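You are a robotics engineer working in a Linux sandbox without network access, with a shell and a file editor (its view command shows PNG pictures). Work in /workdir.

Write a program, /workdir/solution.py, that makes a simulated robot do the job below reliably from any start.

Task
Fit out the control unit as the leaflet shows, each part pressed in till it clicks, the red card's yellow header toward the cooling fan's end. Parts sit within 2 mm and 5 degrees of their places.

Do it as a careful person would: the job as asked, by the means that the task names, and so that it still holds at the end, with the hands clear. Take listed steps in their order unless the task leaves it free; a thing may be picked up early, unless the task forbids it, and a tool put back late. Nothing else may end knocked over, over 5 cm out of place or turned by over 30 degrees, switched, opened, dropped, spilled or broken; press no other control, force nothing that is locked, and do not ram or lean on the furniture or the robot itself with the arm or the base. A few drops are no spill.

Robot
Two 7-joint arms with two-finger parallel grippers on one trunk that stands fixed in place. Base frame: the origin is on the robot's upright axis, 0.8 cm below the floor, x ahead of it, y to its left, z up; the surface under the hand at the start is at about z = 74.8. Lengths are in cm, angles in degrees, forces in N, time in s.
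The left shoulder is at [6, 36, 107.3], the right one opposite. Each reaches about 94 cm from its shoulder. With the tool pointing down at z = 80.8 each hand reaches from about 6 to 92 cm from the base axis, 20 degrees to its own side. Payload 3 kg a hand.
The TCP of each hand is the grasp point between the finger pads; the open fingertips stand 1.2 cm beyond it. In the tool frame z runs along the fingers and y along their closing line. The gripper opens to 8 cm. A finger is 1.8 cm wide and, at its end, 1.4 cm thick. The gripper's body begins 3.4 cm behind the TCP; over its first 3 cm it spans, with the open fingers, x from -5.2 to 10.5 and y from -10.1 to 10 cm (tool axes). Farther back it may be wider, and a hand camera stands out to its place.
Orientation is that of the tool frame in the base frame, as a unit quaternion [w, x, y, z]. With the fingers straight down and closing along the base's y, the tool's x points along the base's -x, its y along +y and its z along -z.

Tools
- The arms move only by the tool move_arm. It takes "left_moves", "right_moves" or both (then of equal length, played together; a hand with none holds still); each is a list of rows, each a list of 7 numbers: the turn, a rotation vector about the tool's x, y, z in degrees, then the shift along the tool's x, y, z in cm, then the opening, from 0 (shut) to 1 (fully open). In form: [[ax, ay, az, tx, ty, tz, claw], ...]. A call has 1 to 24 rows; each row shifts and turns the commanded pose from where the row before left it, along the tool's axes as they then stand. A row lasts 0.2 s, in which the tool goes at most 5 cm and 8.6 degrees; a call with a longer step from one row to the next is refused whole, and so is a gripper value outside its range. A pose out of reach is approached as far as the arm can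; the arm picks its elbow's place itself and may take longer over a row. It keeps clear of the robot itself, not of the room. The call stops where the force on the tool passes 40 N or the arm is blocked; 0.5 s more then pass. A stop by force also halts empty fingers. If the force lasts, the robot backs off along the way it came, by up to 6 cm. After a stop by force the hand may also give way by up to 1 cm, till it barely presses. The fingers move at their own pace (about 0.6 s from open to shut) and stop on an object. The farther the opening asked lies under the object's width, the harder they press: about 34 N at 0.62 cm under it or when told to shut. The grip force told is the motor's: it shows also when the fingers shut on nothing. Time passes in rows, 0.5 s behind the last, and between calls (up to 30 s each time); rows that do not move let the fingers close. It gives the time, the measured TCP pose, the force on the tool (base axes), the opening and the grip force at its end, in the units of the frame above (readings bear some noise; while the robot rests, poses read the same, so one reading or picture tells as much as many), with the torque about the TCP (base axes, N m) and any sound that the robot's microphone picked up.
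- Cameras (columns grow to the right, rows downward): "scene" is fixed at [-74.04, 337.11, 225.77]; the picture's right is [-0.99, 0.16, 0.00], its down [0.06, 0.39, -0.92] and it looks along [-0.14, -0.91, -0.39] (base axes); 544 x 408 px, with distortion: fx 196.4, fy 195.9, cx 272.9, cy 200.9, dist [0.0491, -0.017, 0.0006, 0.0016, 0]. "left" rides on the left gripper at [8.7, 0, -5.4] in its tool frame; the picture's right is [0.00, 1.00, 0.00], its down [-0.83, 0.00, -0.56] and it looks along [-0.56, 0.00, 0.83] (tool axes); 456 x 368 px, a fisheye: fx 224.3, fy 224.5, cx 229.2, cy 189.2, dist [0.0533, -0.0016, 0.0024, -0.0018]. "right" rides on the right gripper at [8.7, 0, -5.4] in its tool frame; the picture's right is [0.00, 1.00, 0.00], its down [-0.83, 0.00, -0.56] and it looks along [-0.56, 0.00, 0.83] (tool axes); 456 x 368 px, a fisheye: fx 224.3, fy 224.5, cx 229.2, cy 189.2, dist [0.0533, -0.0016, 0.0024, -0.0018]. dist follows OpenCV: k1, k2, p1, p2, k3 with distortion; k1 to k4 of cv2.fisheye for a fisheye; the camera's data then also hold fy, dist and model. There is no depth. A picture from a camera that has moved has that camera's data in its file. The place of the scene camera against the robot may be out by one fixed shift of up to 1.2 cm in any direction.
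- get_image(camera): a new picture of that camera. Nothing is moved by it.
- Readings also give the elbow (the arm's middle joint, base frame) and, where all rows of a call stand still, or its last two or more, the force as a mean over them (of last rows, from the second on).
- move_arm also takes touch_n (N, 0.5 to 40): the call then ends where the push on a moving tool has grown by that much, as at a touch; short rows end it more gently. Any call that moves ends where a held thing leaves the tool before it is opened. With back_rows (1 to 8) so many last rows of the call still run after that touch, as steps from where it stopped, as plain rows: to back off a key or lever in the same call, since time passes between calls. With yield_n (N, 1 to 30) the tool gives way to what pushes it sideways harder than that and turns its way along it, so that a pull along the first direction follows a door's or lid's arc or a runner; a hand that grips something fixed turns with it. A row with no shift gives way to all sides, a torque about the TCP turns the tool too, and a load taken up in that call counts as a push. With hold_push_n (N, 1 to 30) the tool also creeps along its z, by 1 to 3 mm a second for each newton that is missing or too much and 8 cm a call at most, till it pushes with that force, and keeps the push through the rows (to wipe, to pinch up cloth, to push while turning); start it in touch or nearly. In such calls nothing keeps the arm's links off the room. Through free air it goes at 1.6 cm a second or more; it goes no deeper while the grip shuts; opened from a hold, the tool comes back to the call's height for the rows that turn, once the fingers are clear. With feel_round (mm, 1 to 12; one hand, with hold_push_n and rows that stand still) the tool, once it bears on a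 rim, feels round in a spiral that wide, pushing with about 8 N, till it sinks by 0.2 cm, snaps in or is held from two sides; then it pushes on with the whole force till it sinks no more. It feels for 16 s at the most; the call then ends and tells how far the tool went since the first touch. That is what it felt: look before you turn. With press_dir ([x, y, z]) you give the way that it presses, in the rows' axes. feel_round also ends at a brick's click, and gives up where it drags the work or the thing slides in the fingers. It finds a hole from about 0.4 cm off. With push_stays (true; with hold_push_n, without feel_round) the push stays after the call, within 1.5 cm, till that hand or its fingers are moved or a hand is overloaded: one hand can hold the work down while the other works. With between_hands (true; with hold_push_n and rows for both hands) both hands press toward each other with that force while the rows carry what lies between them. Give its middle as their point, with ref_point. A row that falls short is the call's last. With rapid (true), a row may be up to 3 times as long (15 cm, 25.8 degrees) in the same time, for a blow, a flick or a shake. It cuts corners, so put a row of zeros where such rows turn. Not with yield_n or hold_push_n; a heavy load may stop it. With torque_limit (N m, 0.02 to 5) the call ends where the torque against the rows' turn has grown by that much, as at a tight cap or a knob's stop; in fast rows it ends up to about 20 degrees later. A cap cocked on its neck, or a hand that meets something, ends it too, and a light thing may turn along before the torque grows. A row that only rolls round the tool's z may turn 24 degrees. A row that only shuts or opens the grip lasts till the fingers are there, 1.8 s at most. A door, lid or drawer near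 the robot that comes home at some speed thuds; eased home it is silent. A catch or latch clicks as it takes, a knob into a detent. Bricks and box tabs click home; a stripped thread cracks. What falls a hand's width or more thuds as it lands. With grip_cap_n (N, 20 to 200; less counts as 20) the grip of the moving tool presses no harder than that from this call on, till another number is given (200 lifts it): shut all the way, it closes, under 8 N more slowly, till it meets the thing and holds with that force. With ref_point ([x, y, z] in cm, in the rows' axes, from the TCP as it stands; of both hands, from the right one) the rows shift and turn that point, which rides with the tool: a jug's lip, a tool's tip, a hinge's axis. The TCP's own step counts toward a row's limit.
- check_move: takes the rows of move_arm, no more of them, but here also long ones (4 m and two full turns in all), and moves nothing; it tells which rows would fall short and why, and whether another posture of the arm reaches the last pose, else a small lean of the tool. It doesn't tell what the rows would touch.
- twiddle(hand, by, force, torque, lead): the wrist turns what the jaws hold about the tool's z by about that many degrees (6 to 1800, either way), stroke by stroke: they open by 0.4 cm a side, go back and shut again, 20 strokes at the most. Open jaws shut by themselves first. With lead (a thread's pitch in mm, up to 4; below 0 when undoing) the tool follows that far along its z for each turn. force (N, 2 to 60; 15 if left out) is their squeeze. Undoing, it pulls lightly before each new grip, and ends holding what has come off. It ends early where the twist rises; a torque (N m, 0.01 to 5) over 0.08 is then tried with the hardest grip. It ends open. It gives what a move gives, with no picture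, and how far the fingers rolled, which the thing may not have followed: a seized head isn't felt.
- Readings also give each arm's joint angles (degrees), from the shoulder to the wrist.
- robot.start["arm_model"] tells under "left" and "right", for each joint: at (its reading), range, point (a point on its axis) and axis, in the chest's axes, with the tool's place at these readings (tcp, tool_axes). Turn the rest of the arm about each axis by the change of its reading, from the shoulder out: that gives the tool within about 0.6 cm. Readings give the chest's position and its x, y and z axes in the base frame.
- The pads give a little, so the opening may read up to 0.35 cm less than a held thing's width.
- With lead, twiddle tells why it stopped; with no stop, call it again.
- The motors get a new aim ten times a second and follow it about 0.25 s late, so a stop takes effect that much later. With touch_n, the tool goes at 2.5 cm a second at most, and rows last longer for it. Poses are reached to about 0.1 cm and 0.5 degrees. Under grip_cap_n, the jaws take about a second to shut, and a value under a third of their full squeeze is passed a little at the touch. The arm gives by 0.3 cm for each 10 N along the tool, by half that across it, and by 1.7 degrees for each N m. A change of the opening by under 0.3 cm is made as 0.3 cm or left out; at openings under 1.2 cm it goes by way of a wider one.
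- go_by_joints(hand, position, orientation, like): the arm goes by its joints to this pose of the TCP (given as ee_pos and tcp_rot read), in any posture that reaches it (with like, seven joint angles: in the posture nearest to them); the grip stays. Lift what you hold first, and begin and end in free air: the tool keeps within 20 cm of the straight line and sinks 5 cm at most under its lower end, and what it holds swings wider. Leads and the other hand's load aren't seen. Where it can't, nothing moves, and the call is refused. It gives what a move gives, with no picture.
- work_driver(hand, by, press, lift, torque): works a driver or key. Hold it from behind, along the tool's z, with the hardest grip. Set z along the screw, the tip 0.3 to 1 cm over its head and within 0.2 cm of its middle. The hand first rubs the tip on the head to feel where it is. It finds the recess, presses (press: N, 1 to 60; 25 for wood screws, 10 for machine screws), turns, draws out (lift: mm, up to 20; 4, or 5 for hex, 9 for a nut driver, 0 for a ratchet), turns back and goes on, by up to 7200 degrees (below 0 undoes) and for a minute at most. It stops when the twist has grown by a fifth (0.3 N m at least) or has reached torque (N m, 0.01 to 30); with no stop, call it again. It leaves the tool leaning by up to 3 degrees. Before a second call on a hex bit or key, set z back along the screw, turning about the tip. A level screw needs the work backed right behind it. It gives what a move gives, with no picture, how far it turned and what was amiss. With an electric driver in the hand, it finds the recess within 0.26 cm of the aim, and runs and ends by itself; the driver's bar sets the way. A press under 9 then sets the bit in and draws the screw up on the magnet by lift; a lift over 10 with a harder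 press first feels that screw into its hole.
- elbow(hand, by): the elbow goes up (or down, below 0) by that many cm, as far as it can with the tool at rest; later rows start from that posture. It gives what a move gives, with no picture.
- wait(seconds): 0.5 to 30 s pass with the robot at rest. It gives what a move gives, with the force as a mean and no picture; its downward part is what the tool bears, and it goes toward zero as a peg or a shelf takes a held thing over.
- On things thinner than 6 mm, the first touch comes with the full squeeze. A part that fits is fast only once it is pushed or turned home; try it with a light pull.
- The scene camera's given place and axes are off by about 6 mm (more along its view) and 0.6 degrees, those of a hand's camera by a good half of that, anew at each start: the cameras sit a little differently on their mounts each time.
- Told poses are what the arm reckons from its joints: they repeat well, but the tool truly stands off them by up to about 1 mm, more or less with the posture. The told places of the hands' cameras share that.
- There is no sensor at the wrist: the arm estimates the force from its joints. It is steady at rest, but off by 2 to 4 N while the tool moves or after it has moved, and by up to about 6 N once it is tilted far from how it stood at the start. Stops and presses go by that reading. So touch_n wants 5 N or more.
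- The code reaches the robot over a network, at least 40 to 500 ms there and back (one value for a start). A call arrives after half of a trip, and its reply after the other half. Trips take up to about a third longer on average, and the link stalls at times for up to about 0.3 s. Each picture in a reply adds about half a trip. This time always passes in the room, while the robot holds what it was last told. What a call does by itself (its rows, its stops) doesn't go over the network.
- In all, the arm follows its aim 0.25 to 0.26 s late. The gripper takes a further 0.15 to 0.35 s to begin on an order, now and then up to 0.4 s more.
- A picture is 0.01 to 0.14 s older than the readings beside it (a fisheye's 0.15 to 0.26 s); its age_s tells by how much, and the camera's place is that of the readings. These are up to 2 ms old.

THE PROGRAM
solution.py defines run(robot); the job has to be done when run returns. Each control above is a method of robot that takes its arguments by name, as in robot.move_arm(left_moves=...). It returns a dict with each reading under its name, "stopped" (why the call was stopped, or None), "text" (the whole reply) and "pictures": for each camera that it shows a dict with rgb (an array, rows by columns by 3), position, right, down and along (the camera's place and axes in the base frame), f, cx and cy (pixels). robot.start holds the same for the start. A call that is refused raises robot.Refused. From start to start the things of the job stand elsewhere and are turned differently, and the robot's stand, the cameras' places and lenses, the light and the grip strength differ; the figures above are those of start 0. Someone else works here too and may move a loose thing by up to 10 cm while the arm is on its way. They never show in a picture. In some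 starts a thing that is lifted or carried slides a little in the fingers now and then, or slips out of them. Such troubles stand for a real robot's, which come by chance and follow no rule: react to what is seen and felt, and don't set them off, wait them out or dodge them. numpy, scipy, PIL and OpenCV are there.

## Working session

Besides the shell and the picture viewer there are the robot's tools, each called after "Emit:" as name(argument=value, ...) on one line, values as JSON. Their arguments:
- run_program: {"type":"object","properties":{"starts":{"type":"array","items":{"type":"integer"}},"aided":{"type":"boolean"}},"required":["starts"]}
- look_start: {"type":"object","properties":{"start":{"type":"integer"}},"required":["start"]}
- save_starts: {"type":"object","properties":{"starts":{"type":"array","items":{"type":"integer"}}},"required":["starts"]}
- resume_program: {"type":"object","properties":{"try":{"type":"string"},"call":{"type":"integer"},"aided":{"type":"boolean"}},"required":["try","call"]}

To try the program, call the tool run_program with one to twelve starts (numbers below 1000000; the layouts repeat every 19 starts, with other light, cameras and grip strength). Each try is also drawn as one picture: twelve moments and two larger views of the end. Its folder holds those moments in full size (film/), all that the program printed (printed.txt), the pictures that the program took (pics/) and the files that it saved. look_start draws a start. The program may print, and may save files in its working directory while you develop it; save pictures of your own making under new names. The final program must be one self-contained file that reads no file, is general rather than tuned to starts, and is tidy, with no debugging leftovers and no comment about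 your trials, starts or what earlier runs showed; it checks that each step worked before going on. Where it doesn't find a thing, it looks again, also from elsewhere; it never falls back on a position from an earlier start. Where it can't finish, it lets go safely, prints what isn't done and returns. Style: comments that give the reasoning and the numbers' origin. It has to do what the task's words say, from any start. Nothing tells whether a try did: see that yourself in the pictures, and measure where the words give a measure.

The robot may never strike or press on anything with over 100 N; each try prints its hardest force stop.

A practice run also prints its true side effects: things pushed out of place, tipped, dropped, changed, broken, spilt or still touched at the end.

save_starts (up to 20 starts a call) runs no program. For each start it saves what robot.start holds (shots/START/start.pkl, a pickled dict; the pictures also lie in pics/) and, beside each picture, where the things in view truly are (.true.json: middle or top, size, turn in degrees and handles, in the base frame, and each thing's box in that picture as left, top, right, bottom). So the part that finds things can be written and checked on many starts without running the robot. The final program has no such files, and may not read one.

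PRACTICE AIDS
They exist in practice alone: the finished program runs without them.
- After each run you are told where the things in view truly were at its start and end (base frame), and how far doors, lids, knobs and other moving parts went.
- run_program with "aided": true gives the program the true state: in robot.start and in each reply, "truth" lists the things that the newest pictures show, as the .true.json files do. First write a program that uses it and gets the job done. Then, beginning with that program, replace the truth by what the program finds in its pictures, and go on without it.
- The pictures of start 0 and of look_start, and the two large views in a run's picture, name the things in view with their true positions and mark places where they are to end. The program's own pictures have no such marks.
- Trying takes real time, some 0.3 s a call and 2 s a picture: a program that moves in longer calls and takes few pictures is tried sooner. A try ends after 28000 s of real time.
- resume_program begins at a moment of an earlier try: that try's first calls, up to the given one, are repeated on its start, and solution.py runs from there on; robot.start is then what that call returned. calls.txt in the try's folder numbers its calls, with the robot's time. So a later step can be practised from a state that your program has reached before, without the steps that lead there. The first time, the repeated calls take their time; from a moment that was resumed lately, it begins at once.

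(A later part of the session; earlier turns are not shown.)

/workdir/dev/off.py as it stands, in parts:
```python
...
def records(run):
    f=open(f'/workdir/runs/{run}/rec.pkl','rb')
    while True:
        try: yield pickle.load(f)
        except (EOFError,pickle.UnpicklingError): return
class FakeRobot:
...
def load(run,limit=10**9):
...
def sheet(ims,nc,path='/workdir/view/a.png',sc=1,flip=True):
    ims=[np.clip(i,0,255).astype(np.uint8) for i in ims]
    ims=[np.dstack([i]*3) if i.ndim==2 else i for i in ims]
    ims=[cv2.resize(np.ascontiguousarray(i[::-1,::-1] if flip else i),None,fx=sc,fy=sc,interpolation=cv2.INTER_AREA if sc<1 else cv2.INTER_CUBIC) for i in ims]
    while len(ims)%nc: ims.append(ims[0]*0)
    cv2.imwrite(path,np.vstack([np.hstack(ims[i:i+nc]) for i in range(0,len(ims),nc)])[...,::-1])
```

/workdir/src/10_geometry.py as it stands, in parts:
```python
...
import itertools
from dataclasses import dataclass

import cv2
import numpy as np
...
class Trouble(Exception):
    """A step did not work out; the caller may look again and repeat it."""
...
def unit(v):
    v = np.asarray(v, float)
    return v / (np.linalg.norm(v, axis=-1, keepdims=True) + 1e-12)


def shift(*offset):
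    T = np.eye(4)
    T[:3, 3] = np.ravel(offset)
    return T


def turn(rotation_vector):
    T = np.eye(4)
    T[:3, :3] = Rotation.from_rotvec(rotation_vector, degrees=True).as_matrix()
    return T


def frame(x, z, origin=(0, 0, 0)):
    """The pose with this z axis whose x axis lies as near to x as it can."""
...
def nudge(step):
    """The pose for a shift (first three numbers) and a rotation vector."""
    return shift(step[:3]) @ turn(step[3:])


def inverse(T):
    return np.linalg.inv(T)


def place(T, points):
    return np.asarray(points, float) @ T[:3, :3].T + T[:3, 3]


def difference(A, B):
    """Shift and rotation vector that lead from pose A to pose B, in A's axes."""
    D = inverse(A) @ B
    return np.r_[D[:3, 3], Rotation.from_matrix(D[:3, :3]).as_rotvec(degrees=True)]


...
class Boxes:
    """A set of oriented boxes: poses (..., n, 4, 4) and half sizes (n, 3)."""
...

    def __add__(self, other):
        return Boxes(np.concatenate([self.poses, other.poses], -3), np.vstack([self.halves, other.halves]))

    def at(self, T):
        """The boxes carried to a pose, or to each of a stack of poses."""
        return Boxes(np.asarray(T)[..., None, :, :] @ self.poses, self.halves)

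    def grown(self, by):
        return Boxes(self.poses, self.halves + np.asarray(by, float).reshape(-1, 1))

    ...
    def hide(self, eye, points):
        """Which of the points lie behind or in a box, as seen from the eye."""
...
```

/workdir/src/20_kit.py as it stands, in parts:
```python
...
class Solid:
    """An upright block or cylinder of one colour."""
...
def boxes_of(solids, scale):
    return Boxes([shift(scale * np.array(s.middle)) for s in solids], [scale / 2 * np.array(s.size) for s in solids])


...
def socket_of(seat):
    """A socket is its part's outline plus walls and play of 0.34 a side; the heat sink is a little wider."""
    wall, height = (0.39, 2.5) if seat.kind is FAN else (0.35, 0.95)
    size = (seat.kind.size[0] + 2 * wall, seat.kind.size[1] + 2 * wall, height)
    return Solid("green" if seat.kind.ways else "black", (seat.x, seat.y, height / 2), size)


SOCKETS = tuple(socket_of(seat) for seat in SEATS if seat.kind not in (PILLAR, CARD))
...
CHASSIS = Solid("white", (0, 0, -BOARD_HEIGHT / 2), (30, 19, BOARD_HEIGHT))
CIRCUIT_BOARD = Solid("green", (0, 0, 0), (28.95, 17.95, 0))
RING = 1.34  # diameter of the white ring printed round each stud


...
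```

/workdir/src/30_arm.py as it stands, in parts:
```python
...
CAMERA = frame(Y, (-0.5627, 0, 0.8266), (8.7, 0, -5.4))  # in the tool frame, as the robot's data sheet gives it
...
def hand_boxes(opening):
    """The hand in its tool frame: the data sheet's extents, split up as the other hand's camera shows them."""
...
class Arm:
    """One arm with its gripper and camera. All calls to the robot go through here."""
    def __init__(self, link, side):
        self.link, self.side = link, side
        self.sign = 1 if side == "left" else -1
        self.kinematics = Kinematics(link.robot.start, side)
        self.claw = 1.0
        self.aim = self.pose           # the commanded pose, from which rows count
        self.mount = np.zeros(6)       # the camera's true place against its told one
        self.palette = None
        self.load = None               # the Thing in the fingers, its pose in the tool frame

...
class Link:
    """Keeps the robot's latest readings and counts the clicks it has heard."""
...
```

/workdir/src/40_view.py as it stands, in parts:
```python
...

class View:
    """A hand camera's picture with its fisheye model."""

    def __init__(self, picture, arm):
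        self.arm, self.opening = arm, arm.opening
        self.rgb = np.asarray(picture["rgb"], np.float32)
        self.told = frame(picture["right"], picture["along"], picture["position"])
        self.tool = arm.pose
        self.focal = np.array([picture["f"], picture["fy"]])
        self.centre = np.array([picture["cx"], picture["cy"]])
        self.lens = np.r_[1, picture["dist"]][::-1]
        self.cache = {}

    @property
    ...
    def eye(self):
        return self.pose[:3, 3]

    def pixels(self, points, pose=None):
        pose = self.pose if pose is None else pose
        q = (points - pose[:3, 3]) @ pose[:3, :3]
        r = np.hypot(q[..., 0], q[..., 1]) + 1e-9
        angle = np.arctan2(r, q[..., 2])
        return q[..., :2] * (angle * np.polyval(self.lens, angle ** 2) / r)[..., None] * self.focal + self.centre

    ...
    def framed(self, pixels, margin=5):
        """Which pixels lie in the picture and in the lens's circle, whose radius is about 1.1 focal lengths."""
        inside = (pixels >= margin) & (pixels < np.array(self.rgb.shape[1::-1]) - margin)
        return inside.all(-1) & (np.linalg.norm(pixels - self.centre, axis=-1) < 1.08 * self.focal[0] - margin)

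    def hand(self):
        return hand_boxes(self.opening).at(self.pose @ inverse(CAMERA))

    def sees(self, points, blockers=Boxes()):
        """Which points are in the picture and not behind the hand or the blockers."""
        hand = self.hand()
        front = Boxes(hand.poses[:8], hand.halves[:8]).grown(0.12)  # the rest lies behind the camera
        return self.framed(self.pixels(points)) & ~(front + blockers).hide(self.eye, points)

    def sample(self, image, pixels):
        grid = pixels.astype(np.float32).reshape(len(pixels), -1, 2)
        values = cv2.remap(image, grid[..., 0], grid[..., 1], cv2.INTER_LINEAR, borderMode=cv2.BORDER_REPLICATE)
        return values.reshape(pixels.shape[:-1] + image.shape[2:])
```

View /workdir/view/a.png

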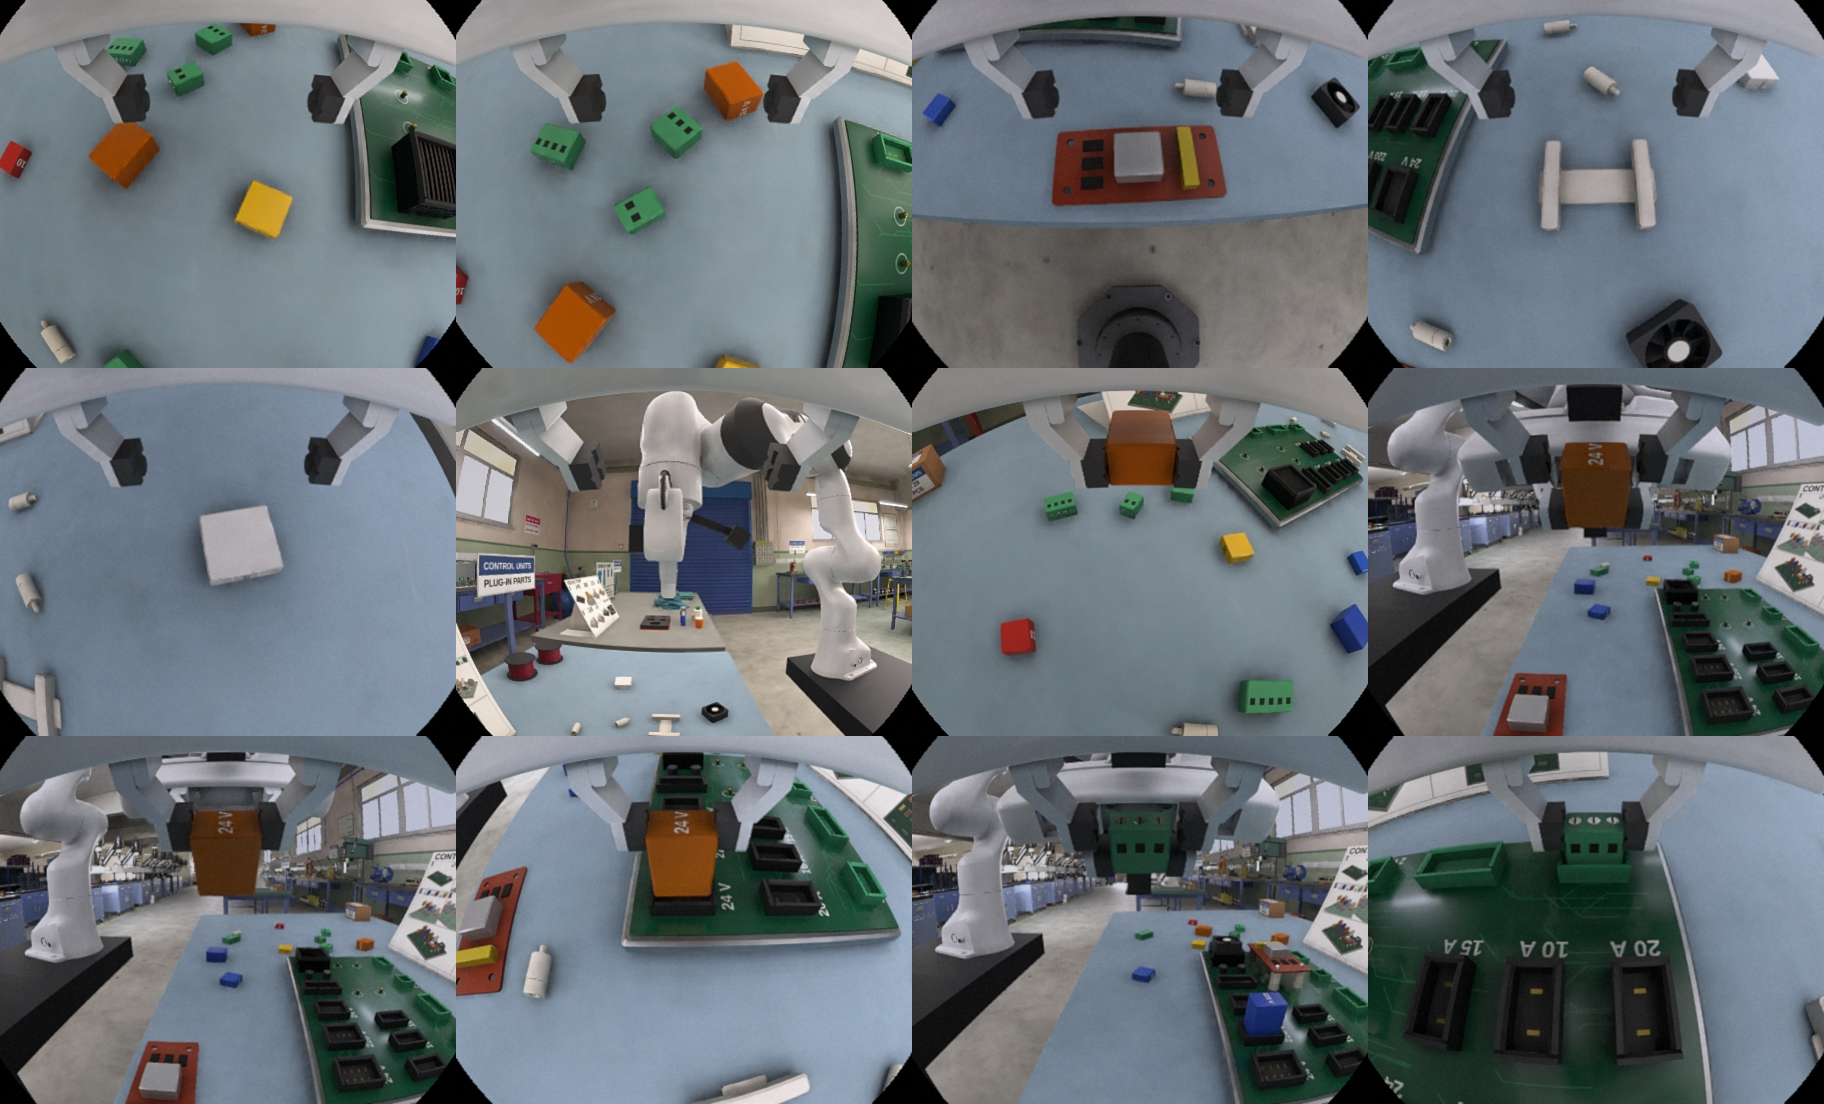

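```bash
cd /workdir
python3 - <<'E'
import re
p='/workdir/src/40_view.py'
s=open(p).read()
s=s.replace("        self.cache = {}\n","")
s+='''
    @cached_property
    def tints(self):
        """Brightness, warmth (red over blue) and greenness, relative to the bench near by.

        The bench is the one large thing of even colour, so this takes out the camera's cast and the light.
        """
        def split(relative):
            light = relative.mean(2)
            red, green, blue = np.moveaxis(relative / (light[..., None] + 0.08), 2, 0)
            return light, red - blue, green - (red + blue) / 2

        smooth = cv2.GaussianBlur(self.rgb, (0, 0), 0.7)
        small = cv2.resize(smooth, None, fx=0.25, fy=0.25, interpolation=cv2.INTER_AREA)
        light, warmth, greenness = split(small / self.arm.palette)
        weight = ((abs(warmth) < 0.11) & (abs(greenness) < 0.06) & (light > 0.6) & (light < 1.6)).astype(np.float32)
        bench = ((cv2.GaussianBlur(small * weight[..., None], (0, 0), 4) + 0.01 * self.arm.palette)
                 / (cv2.GaussianBlur(weight, (0, 0), 4)[..., None] + 0.01))
        return split(smooth / cv2.resize(bench, self.rgb.shape[1::-1]))

    def likeness(self, colour):
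        """A picture that is about 1 on things of this colour and 0 on what lies round them."""
        light, warmth, greenness = self.tints
        if colour == "bench":
            return 1 - np.maximum(np.hypot(warmth / 0.25, greenness / 0.16), abs(np.log(light + 0.01)) / 1.3)
        if colour == "white":  # the bench is bluish, so white has a warmth of 0.28
            cream = np.clip(warmth, -0.1, 0.3) - np.maximum(warmth - 0.45, 0)
            return np.maximum(2.8 * cream + 0.6 * (np.minimum(light, 1.4) - 0.9) - 2 * np.maximum(abs(greenness) - 0.05, 0), -0.3)
        if colour == "black":
            return np.clip((0.62 - light) / 0.4 - 3 * np.maximum(greenness - 0.1, 0), 0, 1.2)
        if colour == "green":
            return np.clip(greenness / 0.42 - np.maximum(warmth - 0.3, 0), -0.3, 1.1)
        return np.clip(warmth / (-0.65 if colour == "blue" else 1.1), -0.2, 1.1)
'''
open(p,'w').write(s)
p='/workdir/src/10_geometry.py'
s=open(p).read()
s=s.replace("from dataclasses import dataclass\n","from dataclasses import dataclass\nfrom functools import cached_property\n")
open(p,'w').write(s)
E
cat > src/50_bench.py <<'E'
# ---------------------------------------------------------- the bench, coarse

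BENCH_GUESS = 74.3  # the data sheet's height, good to about a centimetre; the board gives the true one
CELL = 0.5
GRID = np.stack(np.meshgrid(np.arange(15, 125, CELL), np.arange(-90, 90, CELL), indexing="ij"), -1)


def grid_at(height):
    return np.dstack([GRID, np.full(GRID.shape[:2], height)])


def learn_palette(arm, views):
    """The bench's colour in this camera: the commonest colour in front of the robot."""
    points = grid_at(BENCH_GUESS)[60:130:2, 90:270:2].reshape(-1, 3)
    colours = np.vstack([v.sample(v.rgb, v.pixels(points[v.sees(points)])) for v in views if v.arm is arm])
    colour = np.median(colours, 0)
    for tolerance in (0.15, 0.08, 0.05):
        relative = colours / colour
        even = np.ptp(relative, axis=1) < tolerance * relative.mean(1)
        colour = np.median(colours[even], 0)
    arm.palette = colour.astype(np.float32)


def map_of(views, colour, height):
    """How many pictures show this colour at each grid point, and how many show the point at all."""
    points = grid_at(height).reshape(-1, 3)
    hits, looks = np.zeros((2, len(points)))
    for view in views:
        near = np.flatnonzero(np.linalg.norm(points - view.eye, axis=1) < 62)
        for chunk in np.array_split(near[view.sees(points[near])], 4):
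            looks[chunk] += 1
            hits[chunk] += view.sample(view.likeness(colour), view.pixels(points[chunk])) > 0.5
    return hits.reshape(GRID.shape[:2]), looks.reshape(GRID.shape[:2])


def disc(diameter):
    return cv2.getStructuringElement(cv2.MORPH_ELLIPSE, (int(diameter) // 2 * 2 + 1,) * 2)


def patches(mask, operation, diameter):
    """The outlines of a grid mask's patches, in cm and largest first, after opening or closing it."""
    mask = cv2.morphologyEx(mask.astype(np.uint8), operation, disc(diameter / CELL))
    outlines = cv2.findContours(mask, cv2.RETR_EXTERNAL, cv2.CHAIN_APPROX_NONE)[0]
    return [GRID[c[:, 0, 1], c[:, 0, 0]].astype(np.float32) for c in sorted(outlines, key=cv2.contourArea, reverse=True)]


def rectangle_round(points, height):
    """The smallest rectangle round the points: its pose, with x along the long side, and its size."""
    centre, size, angle = cv2.minAreaRect(np.float32(points))
    return shift(*centre, height) @ turn(Z * (angle + 90 * (size[1] > size[0]))), sorted(size, reverse=True)


def spot_board(views, height):
    """The board's rough pose and scale: a green rectangle with all its black sockets on one side."""
    green, looks = map_of(views, "green", height)
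    black = map_of(views, "black", height)[0] > 0.4 * looks
    for outline in patches((green > 0.4 * looks) | (black & (green > 0)), cv2.MORPH_OPEN, 1.5)[:4]:
        pose, size = rectangle_round(outline, height)
        scales = np.divide(size, CIRCUIT_BOARD.size[:2])
        if abs(scales - 1).max() < 0.22:
            dark = place(inverse(pose), grid_at(height)[black])
            dark = dark[(abs(dark[:, :2]) < np.divide(size, 2) - 0.5).all(1)]
            return pose @ turn(Z * 180 * (dark[:, 1].sum() < 0)), scales.mean()
    raise Trouble("the board is not in sight")
E
cat > dev/t.py <<'E'
exec(open('/workdir/dev/off.py').read())
ims=[]
for s in range(12):
    link,arms,views,truth=load(f'009_start{s}')
    for a in arms.values(): learn_palette(a,views)
    t0=time.time()
    try: pose,sc=spot_board(views,BENCH_GUESS+1.5)
    except Trouble as e: print(s,e); continue
    t=truth[0]
    print(s,arms['left'].palette,pose[:2,3]-t['centre'][:2],np.degrees(np.arctan2(pose[1,0],pose[0,0]))-t['yaw'],sc-t['size'][0]/30,time.time()-t0)
    h,l=map_of(views,'bench',t['foot_top_z'][0]); g,_=map_of(views,'green',BENCH_GUESS+1.5)
    ims.append(np.dstack([(h>0)*120+h/np.maximum(l,1)*130,g/np.maximum(l,1)*255,(l>0)*90]))
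sheet(ims,4,sc=1.3)
E
python3 dev/t.py
```

```text
0 [129.7 144.  152.7] [-0.16 -0.01] 0.5376739501953125 0.00454017389313921 0.5164883136749268
1 [140.2  170.1  181.38] [-0.16 -0.15] 0.41805267333981533 -0.004248292942894638 0.4914376735687256
2 [122.8  145.2  138.41] [0.11 0.03] -1.0090103149414062 -0.02301624198755492 0.46384525299072266
3 [138.25 168.69 157.05] [-0.62 -0.81] -0.4088597297668599 -0.02967273699513573 0.461214542388916
4 [133.45 151.59 142.9 ] [ 0.11 -0.39] 2.0362443923950053 -0.035761456690771354 0.47304439544677734
5 [139.66 164.94 159.84] [-0.13 -0.06] -0.03623962402345171 -0.019986014246333172 0.4635477066040039
6 [131.   146.   155.83] [-0.29  0.02] 0.4163818359374858 0.0015543184735482551 0.46810269355773926
7 [148.62 152.94 165.78] [-0.42 -0.23] -0.5819473266601847 -0.014675197094156545 0.4837782382965088
8 the board is not in sight
9 [123.83 132.18 135.62] [ 0.08 -0.05] -0.16234588623046875 -0.006845412588365574 0.4798870086669922
10 [136.   154.5  165.54] [-0.15 -0.7 ] -1.0000000000000284 -0.034068728621530764 0.4637947082519531
11 [128.6  155.66 152.01] [-0.03 -0.16] 0.2900428771972514 -0.029319492770464084 0.4781458377838135
```

View /workdir/view/a.png

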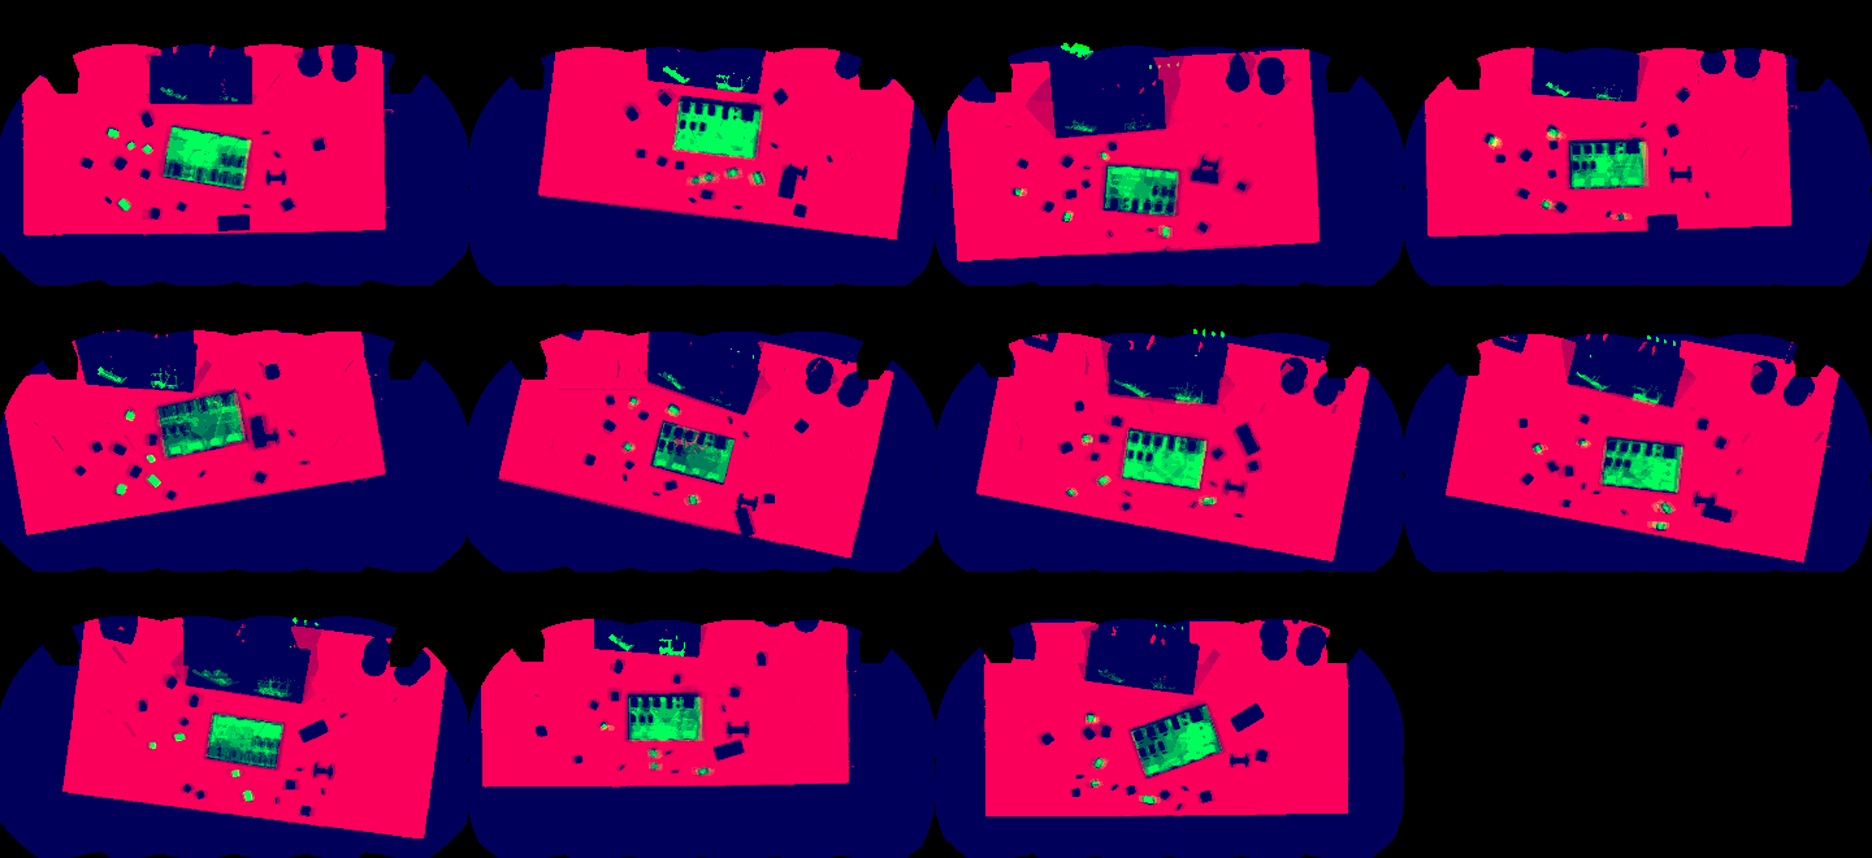

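```bash
cd /workdir; cat > dev/t.py <<'E'
exec(open('/workdir/dev/off.py').read())
np.set_printoptions(precision=3)
for s in (0,5):
    rs=list(records(f'009_start{s}'))
    for n,k,r in rs:
        if n=='get_image':
            p=r['pictures'][k['camera']]; print(n,k,[x for x in r if x not in('truth',)][:30] if r is rs[2][2] else '',r.get('time'),p.get('age_s'),p['position'],r.get(k['camera']+'_ee_pos'))
        else: print(n,r['time'],r['left_ee_pos'],r['right_ee_pos'],list(r.get('pictures',{})))
    link,arms,views,truth=load(f'009_start{s}')
    for v in views: print(v.arm.side,difference(CAMERA,inverse(v.tool)@v.told))
    st=link.robot.start
    for h in arms:
        l=Link(FakeRobot(st)); v=View(st['pictures'][h],Arm(l,h)); print('start',h,difference(CAMERA,inverse(v.tool)@v.told))
print(rs[2][2]['text'][:600])
E
python3 dev/t.py
```

```text
start 0.0 [53.65, 41.16, 100.61] [55.76, -13.91, 99.69] ['scene', 'right', 'left']
move_arm 1.3 [47.98, 42.01, 103.66] [47.96, -13.95, 103.66] []
get_image {'camera': 'left'} ['stopped', 'text', 'taken', 'pictures'] None 0.201 [ 41.99  42.08 111.87] None
get_image {'camera': 'right'}  None 0.195 [ 41.97 -14.07 111.96] None
move_arm 4.7 [48.05, 14.14, 103.7] [48.05, -41.84, 103.71] []
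get_image {'camera': 'left'}  None 0.198 [ 42.09  14.29 111.87] None
get_image {'camera': 'right'}  None 0.183 [ 42.05 -41.92 111.98] None
move_arm 7.7 [65.64, 13.92, 105.34] [65.68, -42.0, 105.32] []
get_image {'camera': 'left'}  None 0.196 [ 58.02  14.05 112.02] None
get_image {'camera': 'right'}  None 0.197 [ 57.98 -42.1  112.02] None
move_arm 11.3 [65.77, 41.82, 105.34] [65.75, -14.16, 105.24] []
get_image {'camera': 'left'}  None 0.22 [ 58.16  41.92 112.  ] None
get_image {'camera': 'right'}  None 0.201 [ 58.07 -14.24 111.93] None
left [ 0.041  0.038  0.067  0.032  0.013 -0.056]
right [-0.091  0.057 -0.021  0.202 -0.105  0.094]
left [ 0.135  0.037  0.122 -0.066 -0.012 -0.094]
right [-0.066  0.001  0.024 -0.067 -0.06   0.001]
left [ 0.126  0.044  0.097  0.034 -0.095 -0.006]
right [-0.088 -0.02   0.045 -0.02  -0.088 -0.103]
left [ 0.067  0.045  0.119  0.034 -0.002 -0.057]
right [-0.068 -0.006  0.062  0.001 -0.088 -0.095]
start left [ 0.08   0.03   0.114 -0.008 -0.086 -0.096]
start right [-0.08  -0.017  0.025  0.    -0.063 -0.039]
start 0.0 [62.24, 30.1, 105.93] [49.89, -15.29, 106.27] ['scene', 'right', 'left']
move_arm 1.4 [48.05, 41.94, 103.7] [48.01, -14.01, 103.72] []
get_image {'camera': 'left'} ['stopped', 'text', 'taken', 'pictures'] None 0.244 [ 42.04  42.09 111.83] None
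get_image {'camera': 'right'}  None 0.172 [ 42.02 -14.07 111.96] None
move_arm 4.4 [48.07, 14.11, 103.75] [48.03, -41.85, 103.73] []
get_image {'camera': 'left'}  None 0.236 [ 42.11  14.17 111.93] None
get_image {'camera': 'right'}  None 0.163 [ 42.03 -41.91 111.95] None
move_arm 6.8 [65.67, 13.94, 105.35] [65.71, -42.01, 105.27] []
get_image {'camera': 'left'}  None 0.228 [ 58.03  13.99 112.01] None
get_image {'camera': 'right'}  None 0.168 [ 57.99 -42.14 111.94] None
move_arm 9.6 [65.83, 41.68, 105.27] [65.7, -14.13, 105.28] []
get_image {'camera': 'left'}  None 0.231 [ 58.19  41.76 111.94] None
get_image {'camera': 'right'}  None 0.172 [ 58.02 -14.22 111.97] None
left [ 0.166  0.021  0.133  0.168  0.119 -0.009]
right [-0.088  0.005  0.056  0.008  0.182 -0.109]
left [ 0.089  0.04   0.112 -0.008  0.027 -0.153]
right [-0.088 -0.009  0.073 -0.009  0.176 -0.099]
left [ 0.095  0.036  0.098  0.007 -0.012  0.001]
right [-0.097 -0.032  0.055  0.012  0.036  0.036]
left [ 0.125  0.041  0.089  0.058 -0.006  0.011]
right [-0.074  0.013  0.054  0.035  0.11  -0.056]
start left [0.1   0.052 0.12  0.016 0.103 0.022]
start right [-0.09  -0.023  0.036  0.048  0.109 -0.021]
taken
```

```bash
cd /workdir; python3 - <<'E'
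p='/workdir/src/30_arm.py'
s=open(p).read()
s=s.replace("""        self.mount = np.zeros(6)       # the camera's true place against its told one
""","""        self.told_mount = inverse(self.pose) @ told_pose(link.robot.start["pictures"][side])
        self.mount = np.zeros(6)       # the camera's true place against its told one
""")
open(p,'w').write(s)
p='/workdir/src/40_view.py'
s=open(p).read()
s=s.replace('''class View:
''','''def told_pose(picture):
    return frame(picture["right"], picture["along"], picture["position"])


class View:
''')
s=s.replace('''        self.told = frame(picture["right"], picture["along"], picture["position"])
        self.tool = arm.pose
''','''        self.told = told_pose(picture)
        self.tool = self.told @ inverse(arm.told_mount)
''')
s=s.replace('''        self.lens = np.r_[1, picture["dist"]][::-1]
''','''        self.lens = np.r_[1, picture["dist"]][::-1]
        self.known = {}
''')
s=s.replace('''    def hand(self):
        return hand_boxes(self.opening).at(self.pose @ inverse(CAMERA))

''','')
s=s.replace('''        hand = self.hand()
        front = Boxes(hand.poses[:8], hand.halves[:8]).grown(0.12)  # the rest lies behind the camera
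        return self.framed(self.pixels(points)) & ~(front + blockers).hide(self.eye, points)
''','''        front = hand_boxes(self.opening)[:8].grown(0.12).at(self.tool)  # the rest of the hand lies behind the camera
        return self.framed(self.pixels(points)) & ~(front + blockers).hide(self.eye, points)
''')
s=s.replace('''    def likeness(self, colour):
        """A picture that is about 1 on things of this colour and 0 on what lies round them."""
        light, warmth, greenness = self.tints
''','''    def likeness(self, colour):
        """A picture that is higher by about 1 on things of this colour than on what lies round them."""
        if colour not in self.known:
            self.known[colour] = self.work_out(colour).astype(np.float32)
        return self.known[colour]

    def work_out(self, colour):
        if colour in BOARD_CONTRASTS:
            return self.rgb / self.arm.palette @ BOARD_CONTRASTS[colour]
        light, warmth, greenness = self.tints
''')
s=s.replace('''def told_pose(''','''# Weights of red, green and blue for the board's own edges: black sockets and bright green
# ones against the dark green board, and that against its pale chassis.
BOARD_CONTRASTS = {"socket": (2, -4, 0), "header": (0, 3, 0), "circuit board": (-1.5, 0, 0)}


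def told_pose(''')
open(p,'w').write(s)
p='/workdir/src/10_geometry.py'
s=open(p).read()
s=s.replace('''    def __add__(self, other):''','''    def __getitem__(self, which):
        return Boxes(self.poses[which], self.halves[which])

    def __add__(self, other):''')
open(p,'w').write(s)
p='/workdir/src/20_kit.py'
s=open(p).read()
s=s.replace('''Solid("green" if seat.kind.ways else "black", (seat''','''Solid("header" if seat.kind.ways else "socket", (seat''')
s=s.replace('''CIRCUIT_BOARD = Solid("green", (0, 0, 0), (28.95, 17.95, 0))
RING = 1.34  # diameter of the white ring printed round each stud
''','''CIRCUIT_BOARD = Solid("circuit board", (0, 0, 0), (28.95, 17.95, 0))
# What shows clearly of the board: the black sockets whole, of the green ones the bright rim, and its own edge.
LANDMARKS = (CIRCUIT_BOARD, *(s if s.colour == "socket" else Solid(s.colour, (*s.middle[:2], s.size[2]), (*s.size[:2], 0))
                              for s in SOCKETS))
''')
open(p,'w').write(s)
E
cat > src/45_edges.py <<'E'
# -------------------------------------------------- fitting outlines to edges

@dataclass
class Edges:
    """Points of a model's outline (its frame, scale 1), and the picture's edges found for them."""
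    view: View
    points: np.ndarray
    pixels: np.ndarray
    normals: np.ndarray
    sought: int

    def misses(self, pose, scale, camera=None):
        return ((self.view.pixels(place(pose, scale * self.points), camera) - self.pixels) * self.normals).sum(1)


def outline(view, solid, pose, scale):
    """Points about 3 pixels apart on a solid's outline as the camera sees it, and a step along it at each."""
    vertices = solid.vertices(1.0)
    rays = place(pose, scale * vertices) - view.eye
    ring = vertices[cv2.convexHull(np.float32(rays[:, :2] / np.maximum(-rays[:, 2:], 0.1)), returnPoints=False)[:, 0]]
    spacing = 3 * np.linalg.norm(rays, axis=1).mean() / view.focal[0]
    points, steps = [], []
    for a, b in zip(ring, np.roll(ring, -1, 0)):
        length = np.linalg.norm(b - a)
        count = int(np.clip(length / spacing, 1, 30))
        keep_off = min(0.12 / (length + 1e-6), 0.5)  # the corners are rounded
        points.append(a + (b - a) * (keep_off + (1 - 2 * keep_off) * (np.arange(count)[:, None] + 0.5) / count))
        steps.append(np.tile(0.02 * unit(b - a), (count, 1)))
    return np.vstack(points), np.vstack(steps)


def visible_outlines(view, solids, pose, scale, blockers):
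    """For each solid: its colour, its outline's visible points, their pixels and the outward normals there."""
    own = boxes_of(solids, scale).at(pose)
    for i, solid in enumerate(solids):
        points, steps = outline(view, solid, pose, scale)
        inward = 0.02 * unit(solid.middle - points)
        world = place(pose, scale * np.array([points, points + steps, points + inward]))
        # The model's other solids hide a point only if they are well in front of it.
        seen = (view.sees(world[0], blockers)
                & ~own[np.arange(len(solids)) != i].hide(view.eye, world[0] + 0.3 * unit(view.eye - world[0])))
        if seen.any():
            pixels, along, inside = view.pixels(world[:, seen])
            normals = unit(along - pixels)[:, ::-1] * (1, -1)
            yield solid.colour, points[seen], pixels, normals * np.sign(((pixels - inside) * normals).sum(1))[:, None]


def find_edges(view, solids, pose, scale, reach, blockers):
    """Look across the outline, so many pixels to each side, for where the solid's colour ends."""
    offsets = np.arange(-reach - 2, reach + 2.1, 0.5)
    found, sought = [(np.zeros((0, 3)), np.zeros((0, 2)), np.zeros((0, 2)))], 0
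    for colour, points, pixels, normals in visible_outlines(view, solids, pose, scale, blockers):
        across = pixels[:, None] + offsets[:, None] * normals[:, None]
        beside = normals[:, None, ::-1] * (1, -1)
        profile = np.mean([view.sample(view.likeness(colour), across + k * beside) for k in (-1, 0, 1)], 0)
        fall = -2 * gaussian_filter1d(profile, 1.3, axis=1, order=1)  # per pixel
        left, middle, right = fall[:, :-2], fall[:, 1:-1], fall[:, 2:]
        peaks = middle * (middle >= left) * (middle > right) * (abs(offsets[1:-1]) <= reach)
        rows, best = np.arange(len(points)), (peaks * np.exp(-0.5 * (offsets[1:-1] / (1.2 * reach)) ** 2)).argmax(1)
        a, b, c = left[rows, best], middle[rows, best], right[rows, best]
        offset = offsets[1 + best] + 0.25 * (a - c) / np.minimum(a - 2 * b + c, -1e-6)
        strong = peaks[rows, best] > 0.05  # a full step, blurred over 3 pixels, gives 0.3
        found.append((points[strong], (pixels + offset[:, None] * normals)[strong], normals[strong]))
        sought += len(points)
    return Edges(view, *map(np.vstack, zip(*found)), sought)


def agreement(edges, pose, scale):
    """The share of the visible outline that has an edge within a pixel."""
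    return sum((abs(e.misses(pose, scale)) < 1).sum() for e in edges) / max(sum(e.sought for e in edges), 20)


def fit_pose(views, solids, scale, pose, leeway, reaches, blockers=Boxes()):
    """Move a model till its outline lies on the pictures' edges; gives the pose and the agreement.

    The leeway holds six directions of shift and turn in the model's frame, each as long as it is uncertain.
    """
    start, x = pose, np.zeros(len(leeway))
    for reach in reaches:
        edges = [find_edges(view, solids, pose, scale, reach, blockers) for view in views]

        def misses(x):
            return np.concatenate([e.misses(start @ nudge(x @ leeway), scale) for e in edges] + [x / 2])

        x = least_squares(misses, x, loss="cauchy", f_scale=reach / 3, max_nfev=12).x
        pose = start @ nudge(x @ leeway)
    return pose, agreement(edges, pose, scale)


def calibrate(views, pose, scale, reaches):
    """Fit the board's pose and scale and both cameras' mounts to pictures of the board."""
    arms = list(dict.fromkeys(view.arm for view in views))
    doubt = np.array([0.25, 0.25, 0.25, 0.4, 0.4, 0.4])  # of a mount, from the data sheet
    for reach in reaches:
        edges = [find_edges(view, LANDMARKS, pose, scale, reach, Boxes()) for view in views]

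        def unpack(x):
            return pose @ nudge([*x[:3], 0, 0, x[3]]), x[4], dict(zip(arms, x[5:].reshape(-1, 6)))

        def misses(x):
            board, size, mounts = unpack(x)
            mounted = {arm: nudge(mount) for arm, mount in mounts.items()}
            return np.concatenate([e.misses(board, size, e.view.told @ mounted[e.view.arm]) for e in edges]
                                  + [np.tile(mount / doubt / 4, 40) for mount in mounts.values()])

        x = np.concatenate([[0, 0, 0, 0, scale], *(arm.mount for arm in arms)])
        pose, scale, mounts = unpack(least_squares(misses, x, loss="cauchy", f_scale=reach / 3, x_scale="jac", max_nfev=10).x)
        for arm in arms:
            arm.mount = mounts[arm]
    return pose, scale, min(agreement([e for e in edges if e.view.arm is arm], pose, scale) for arm in arms)
E
python3 - <<'E'
p='/workdir/src/50_bench.py'
s=open(p).read()
i=s.index('def spot_board')
s=s[:i]+'''def spot_board(views, height):
    """The board's rough pose and scale: a greenish rectangle on the bench with all its black sockets on one side."""
    points = grid_at(height)
    bench, looks = map_of(views, "bench", height)
    green, black = (map_of(views, colour, height)[0] > 0.3 * looks for colour in ("green", "black"))
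    for contour in patches(bench < 0.5 * looks, 9):  # the opening takes off parts that lie close by
        pose, size = rectangle_round(contour, height)
        scales = np.divide(size, CHASSIS.size[:2])
        local = place(inverse(pose), points)
        inside = (abs(local[..., :2]) < np.divide(size, 2) - 1.5).all(-1)
        if abs(scales - 1).max() < 0.22 and green[inside].mean() > 0.1:
            return pose @ turn(Z * 180 * (local[inside & black, 1].sum() < 0)), scales[0]
    raise Trouble("the board is not in sight")
'''
s=s.replace('''def patches(mask, operation, diameter):
    """The outlines of a grid mask's patches, in cm and largest first, after opening or closing it."""
    mask = cv2.morphologyEx(mask.astype(np.uint8), operation, disc(diameter / CELL))
    outlines = cv2.findContours(mask, cv2.RETR_EXTERNAL, cv2.CHAIN_APPROX_NONE)[0]
    return [GRID[c[:, 0, 1], c[:, 0, 0]].astype(np.float32) for c in sorted(outlines, key=cv2.contourArea, reverse=True)]
''','''def patches(mask, least):
    """The cells of each patch of a grid mask that is at least so wide, largest first; small holes don't count."""
    mask = cv2.medianBlur(mask.astype(np.uint8), 5)
    count, labels = cv2.connectedComponents(cv2.morphologyEx(mask, cv2.MORPH_OPEN, disc(least / CELL)))
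    return sorted((GRID[labels == i] for i in range(1, count)), key=len, reverse=True)
''').replace("for contour in patches","for cells in patches").replace("rectangle_round(contour","rectangle_round(cells")
open(p,'w').write(s)
E
cat > dev/t.py <<'E'
exec(open('/workdir/dev/off.py').read())
ims=[]
def rep(pose,sc,t): return np.r_[pose[:2,3]-t['centre'][:2],pose[2,3]-1.5*sc-t['foot_top_z'][0],(np.degrees(np.arctan2(pose[1,0],pose[0,0]))-t['yaw']+180)%360-180,30*sc-t['size'][0]]
for s in range(12):
    link,arms,views,truth=load(f'009_start{s}')
    for a in arms.values(): learn_palette(a,views)
    t0=time.time()
    try: pose,sc=spot_board(views,BENCH_GUESS+1.5)
    except Trouble as e: print(s,e); continue
    t=truth[0]; r=rep(pose,sc,t)
    near=[v for v in views if np.linalg.norm(v.eye[:2]-pose[:2,3])<42]
    pose,sc,ag=calibrate(near,pose,sc,(6,5,4,3,2,2))
    print(s,r,rep(pose,sc,t),round(ag,2),arms['left'].mount,round(time.time()-t0,1))
E
python3 dev/t.py
```

```text
0 [-0.42  0.13 -0.61  0.27  0.03] [-0.48 -0.16  0.07  0.39 -0.03] 0.86 [-0.15  0.1  -0.29  0.2   0.13 -0.1 ] 1.2
1 [ 0.02 -0.03  0.87  1.29  0.14] [ 0.42 -0.21 -0.45  0.43  0.2 ] 0.93 [-0.    0.04  0.24  0.25  0.03  0.16] 1.0
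2 [ 0.14 -0.42  0.46  0.24  0.06] [ 0.1  -0.31 -0.64  0.11  0.17] 0.91 [-0.01 -0.16  0.53  0.47 -0.07  0.22] 1.1
3 [-0.55 -0.78  1.23 -0.15 -0.49] [-0.02 -0.48 -0.03 -0.02  0.01] 0.91 [-0.14 -0.2  -0.07 -0.39 -0.28 -0.25] 1.1
4 [-0.21  0.41 -0.54  2.04  0.56] [-0.2   0.02  0.06  0.03 -0.06] 0.91 [-0.09  0.32  0.07  0.46 -0.1  -0.03] 1.1
5 [-0.38 -0.06 -0.26 -0.04 -0.1 ] [ 0.04 -0.19 -0.62 -0.46  0.12] 0.91 [-0.09  0.02 -0.22 -0.2  -0.27 -0.37] 1.0
6 [-0.28 -0.18  0.65  0.03  0.06] [ 0.06 -0.27 -0.08  0.23  0.05] 0.9 [-0.04  0.25 -0.4  -0.31 -0.17 -0.36] 1.0
7 [-0.44 -0.07  1.19  0.29  0.15] [-0.01 -0.29 -0.25 -0.25  0.07] 0.85 [-0.13  0.03 -0.08 -0.3  -0.17 -0.14] 1.0
8 [-0.23  0.06  0.03  0.44 -0.1 ] [ 0.12 -0.12  0.07  0.04 -0.07] 0.94 [-0.07 -0.05 -0.06 -0.61 -0.32  0.23] 1.1
9 [-0.13  0.1  -0.63  0.25  0.46] [-0.43 -0.05  0.04  0.32 -0.04] 0.9 [-0.22  0.05  0.2   0.17 -0.03  0.44] 1.1
10 [-0.49  0.09  1.21  0.74 -1.06] [ 0.16 -0.12  0.19 -0.23 -0.03] 0.9 [-0.25  0.11  0.14  0.41 -0.01 -0.12] 1.1
11 [-0.12  0.2   0.62  0.44 -0.39] [ 0.3   0.02 -0.21  0.26  0.1 ] 0.89 [-0.07  0.06  0.11  0.01  0.21  0.04] 1.0
```

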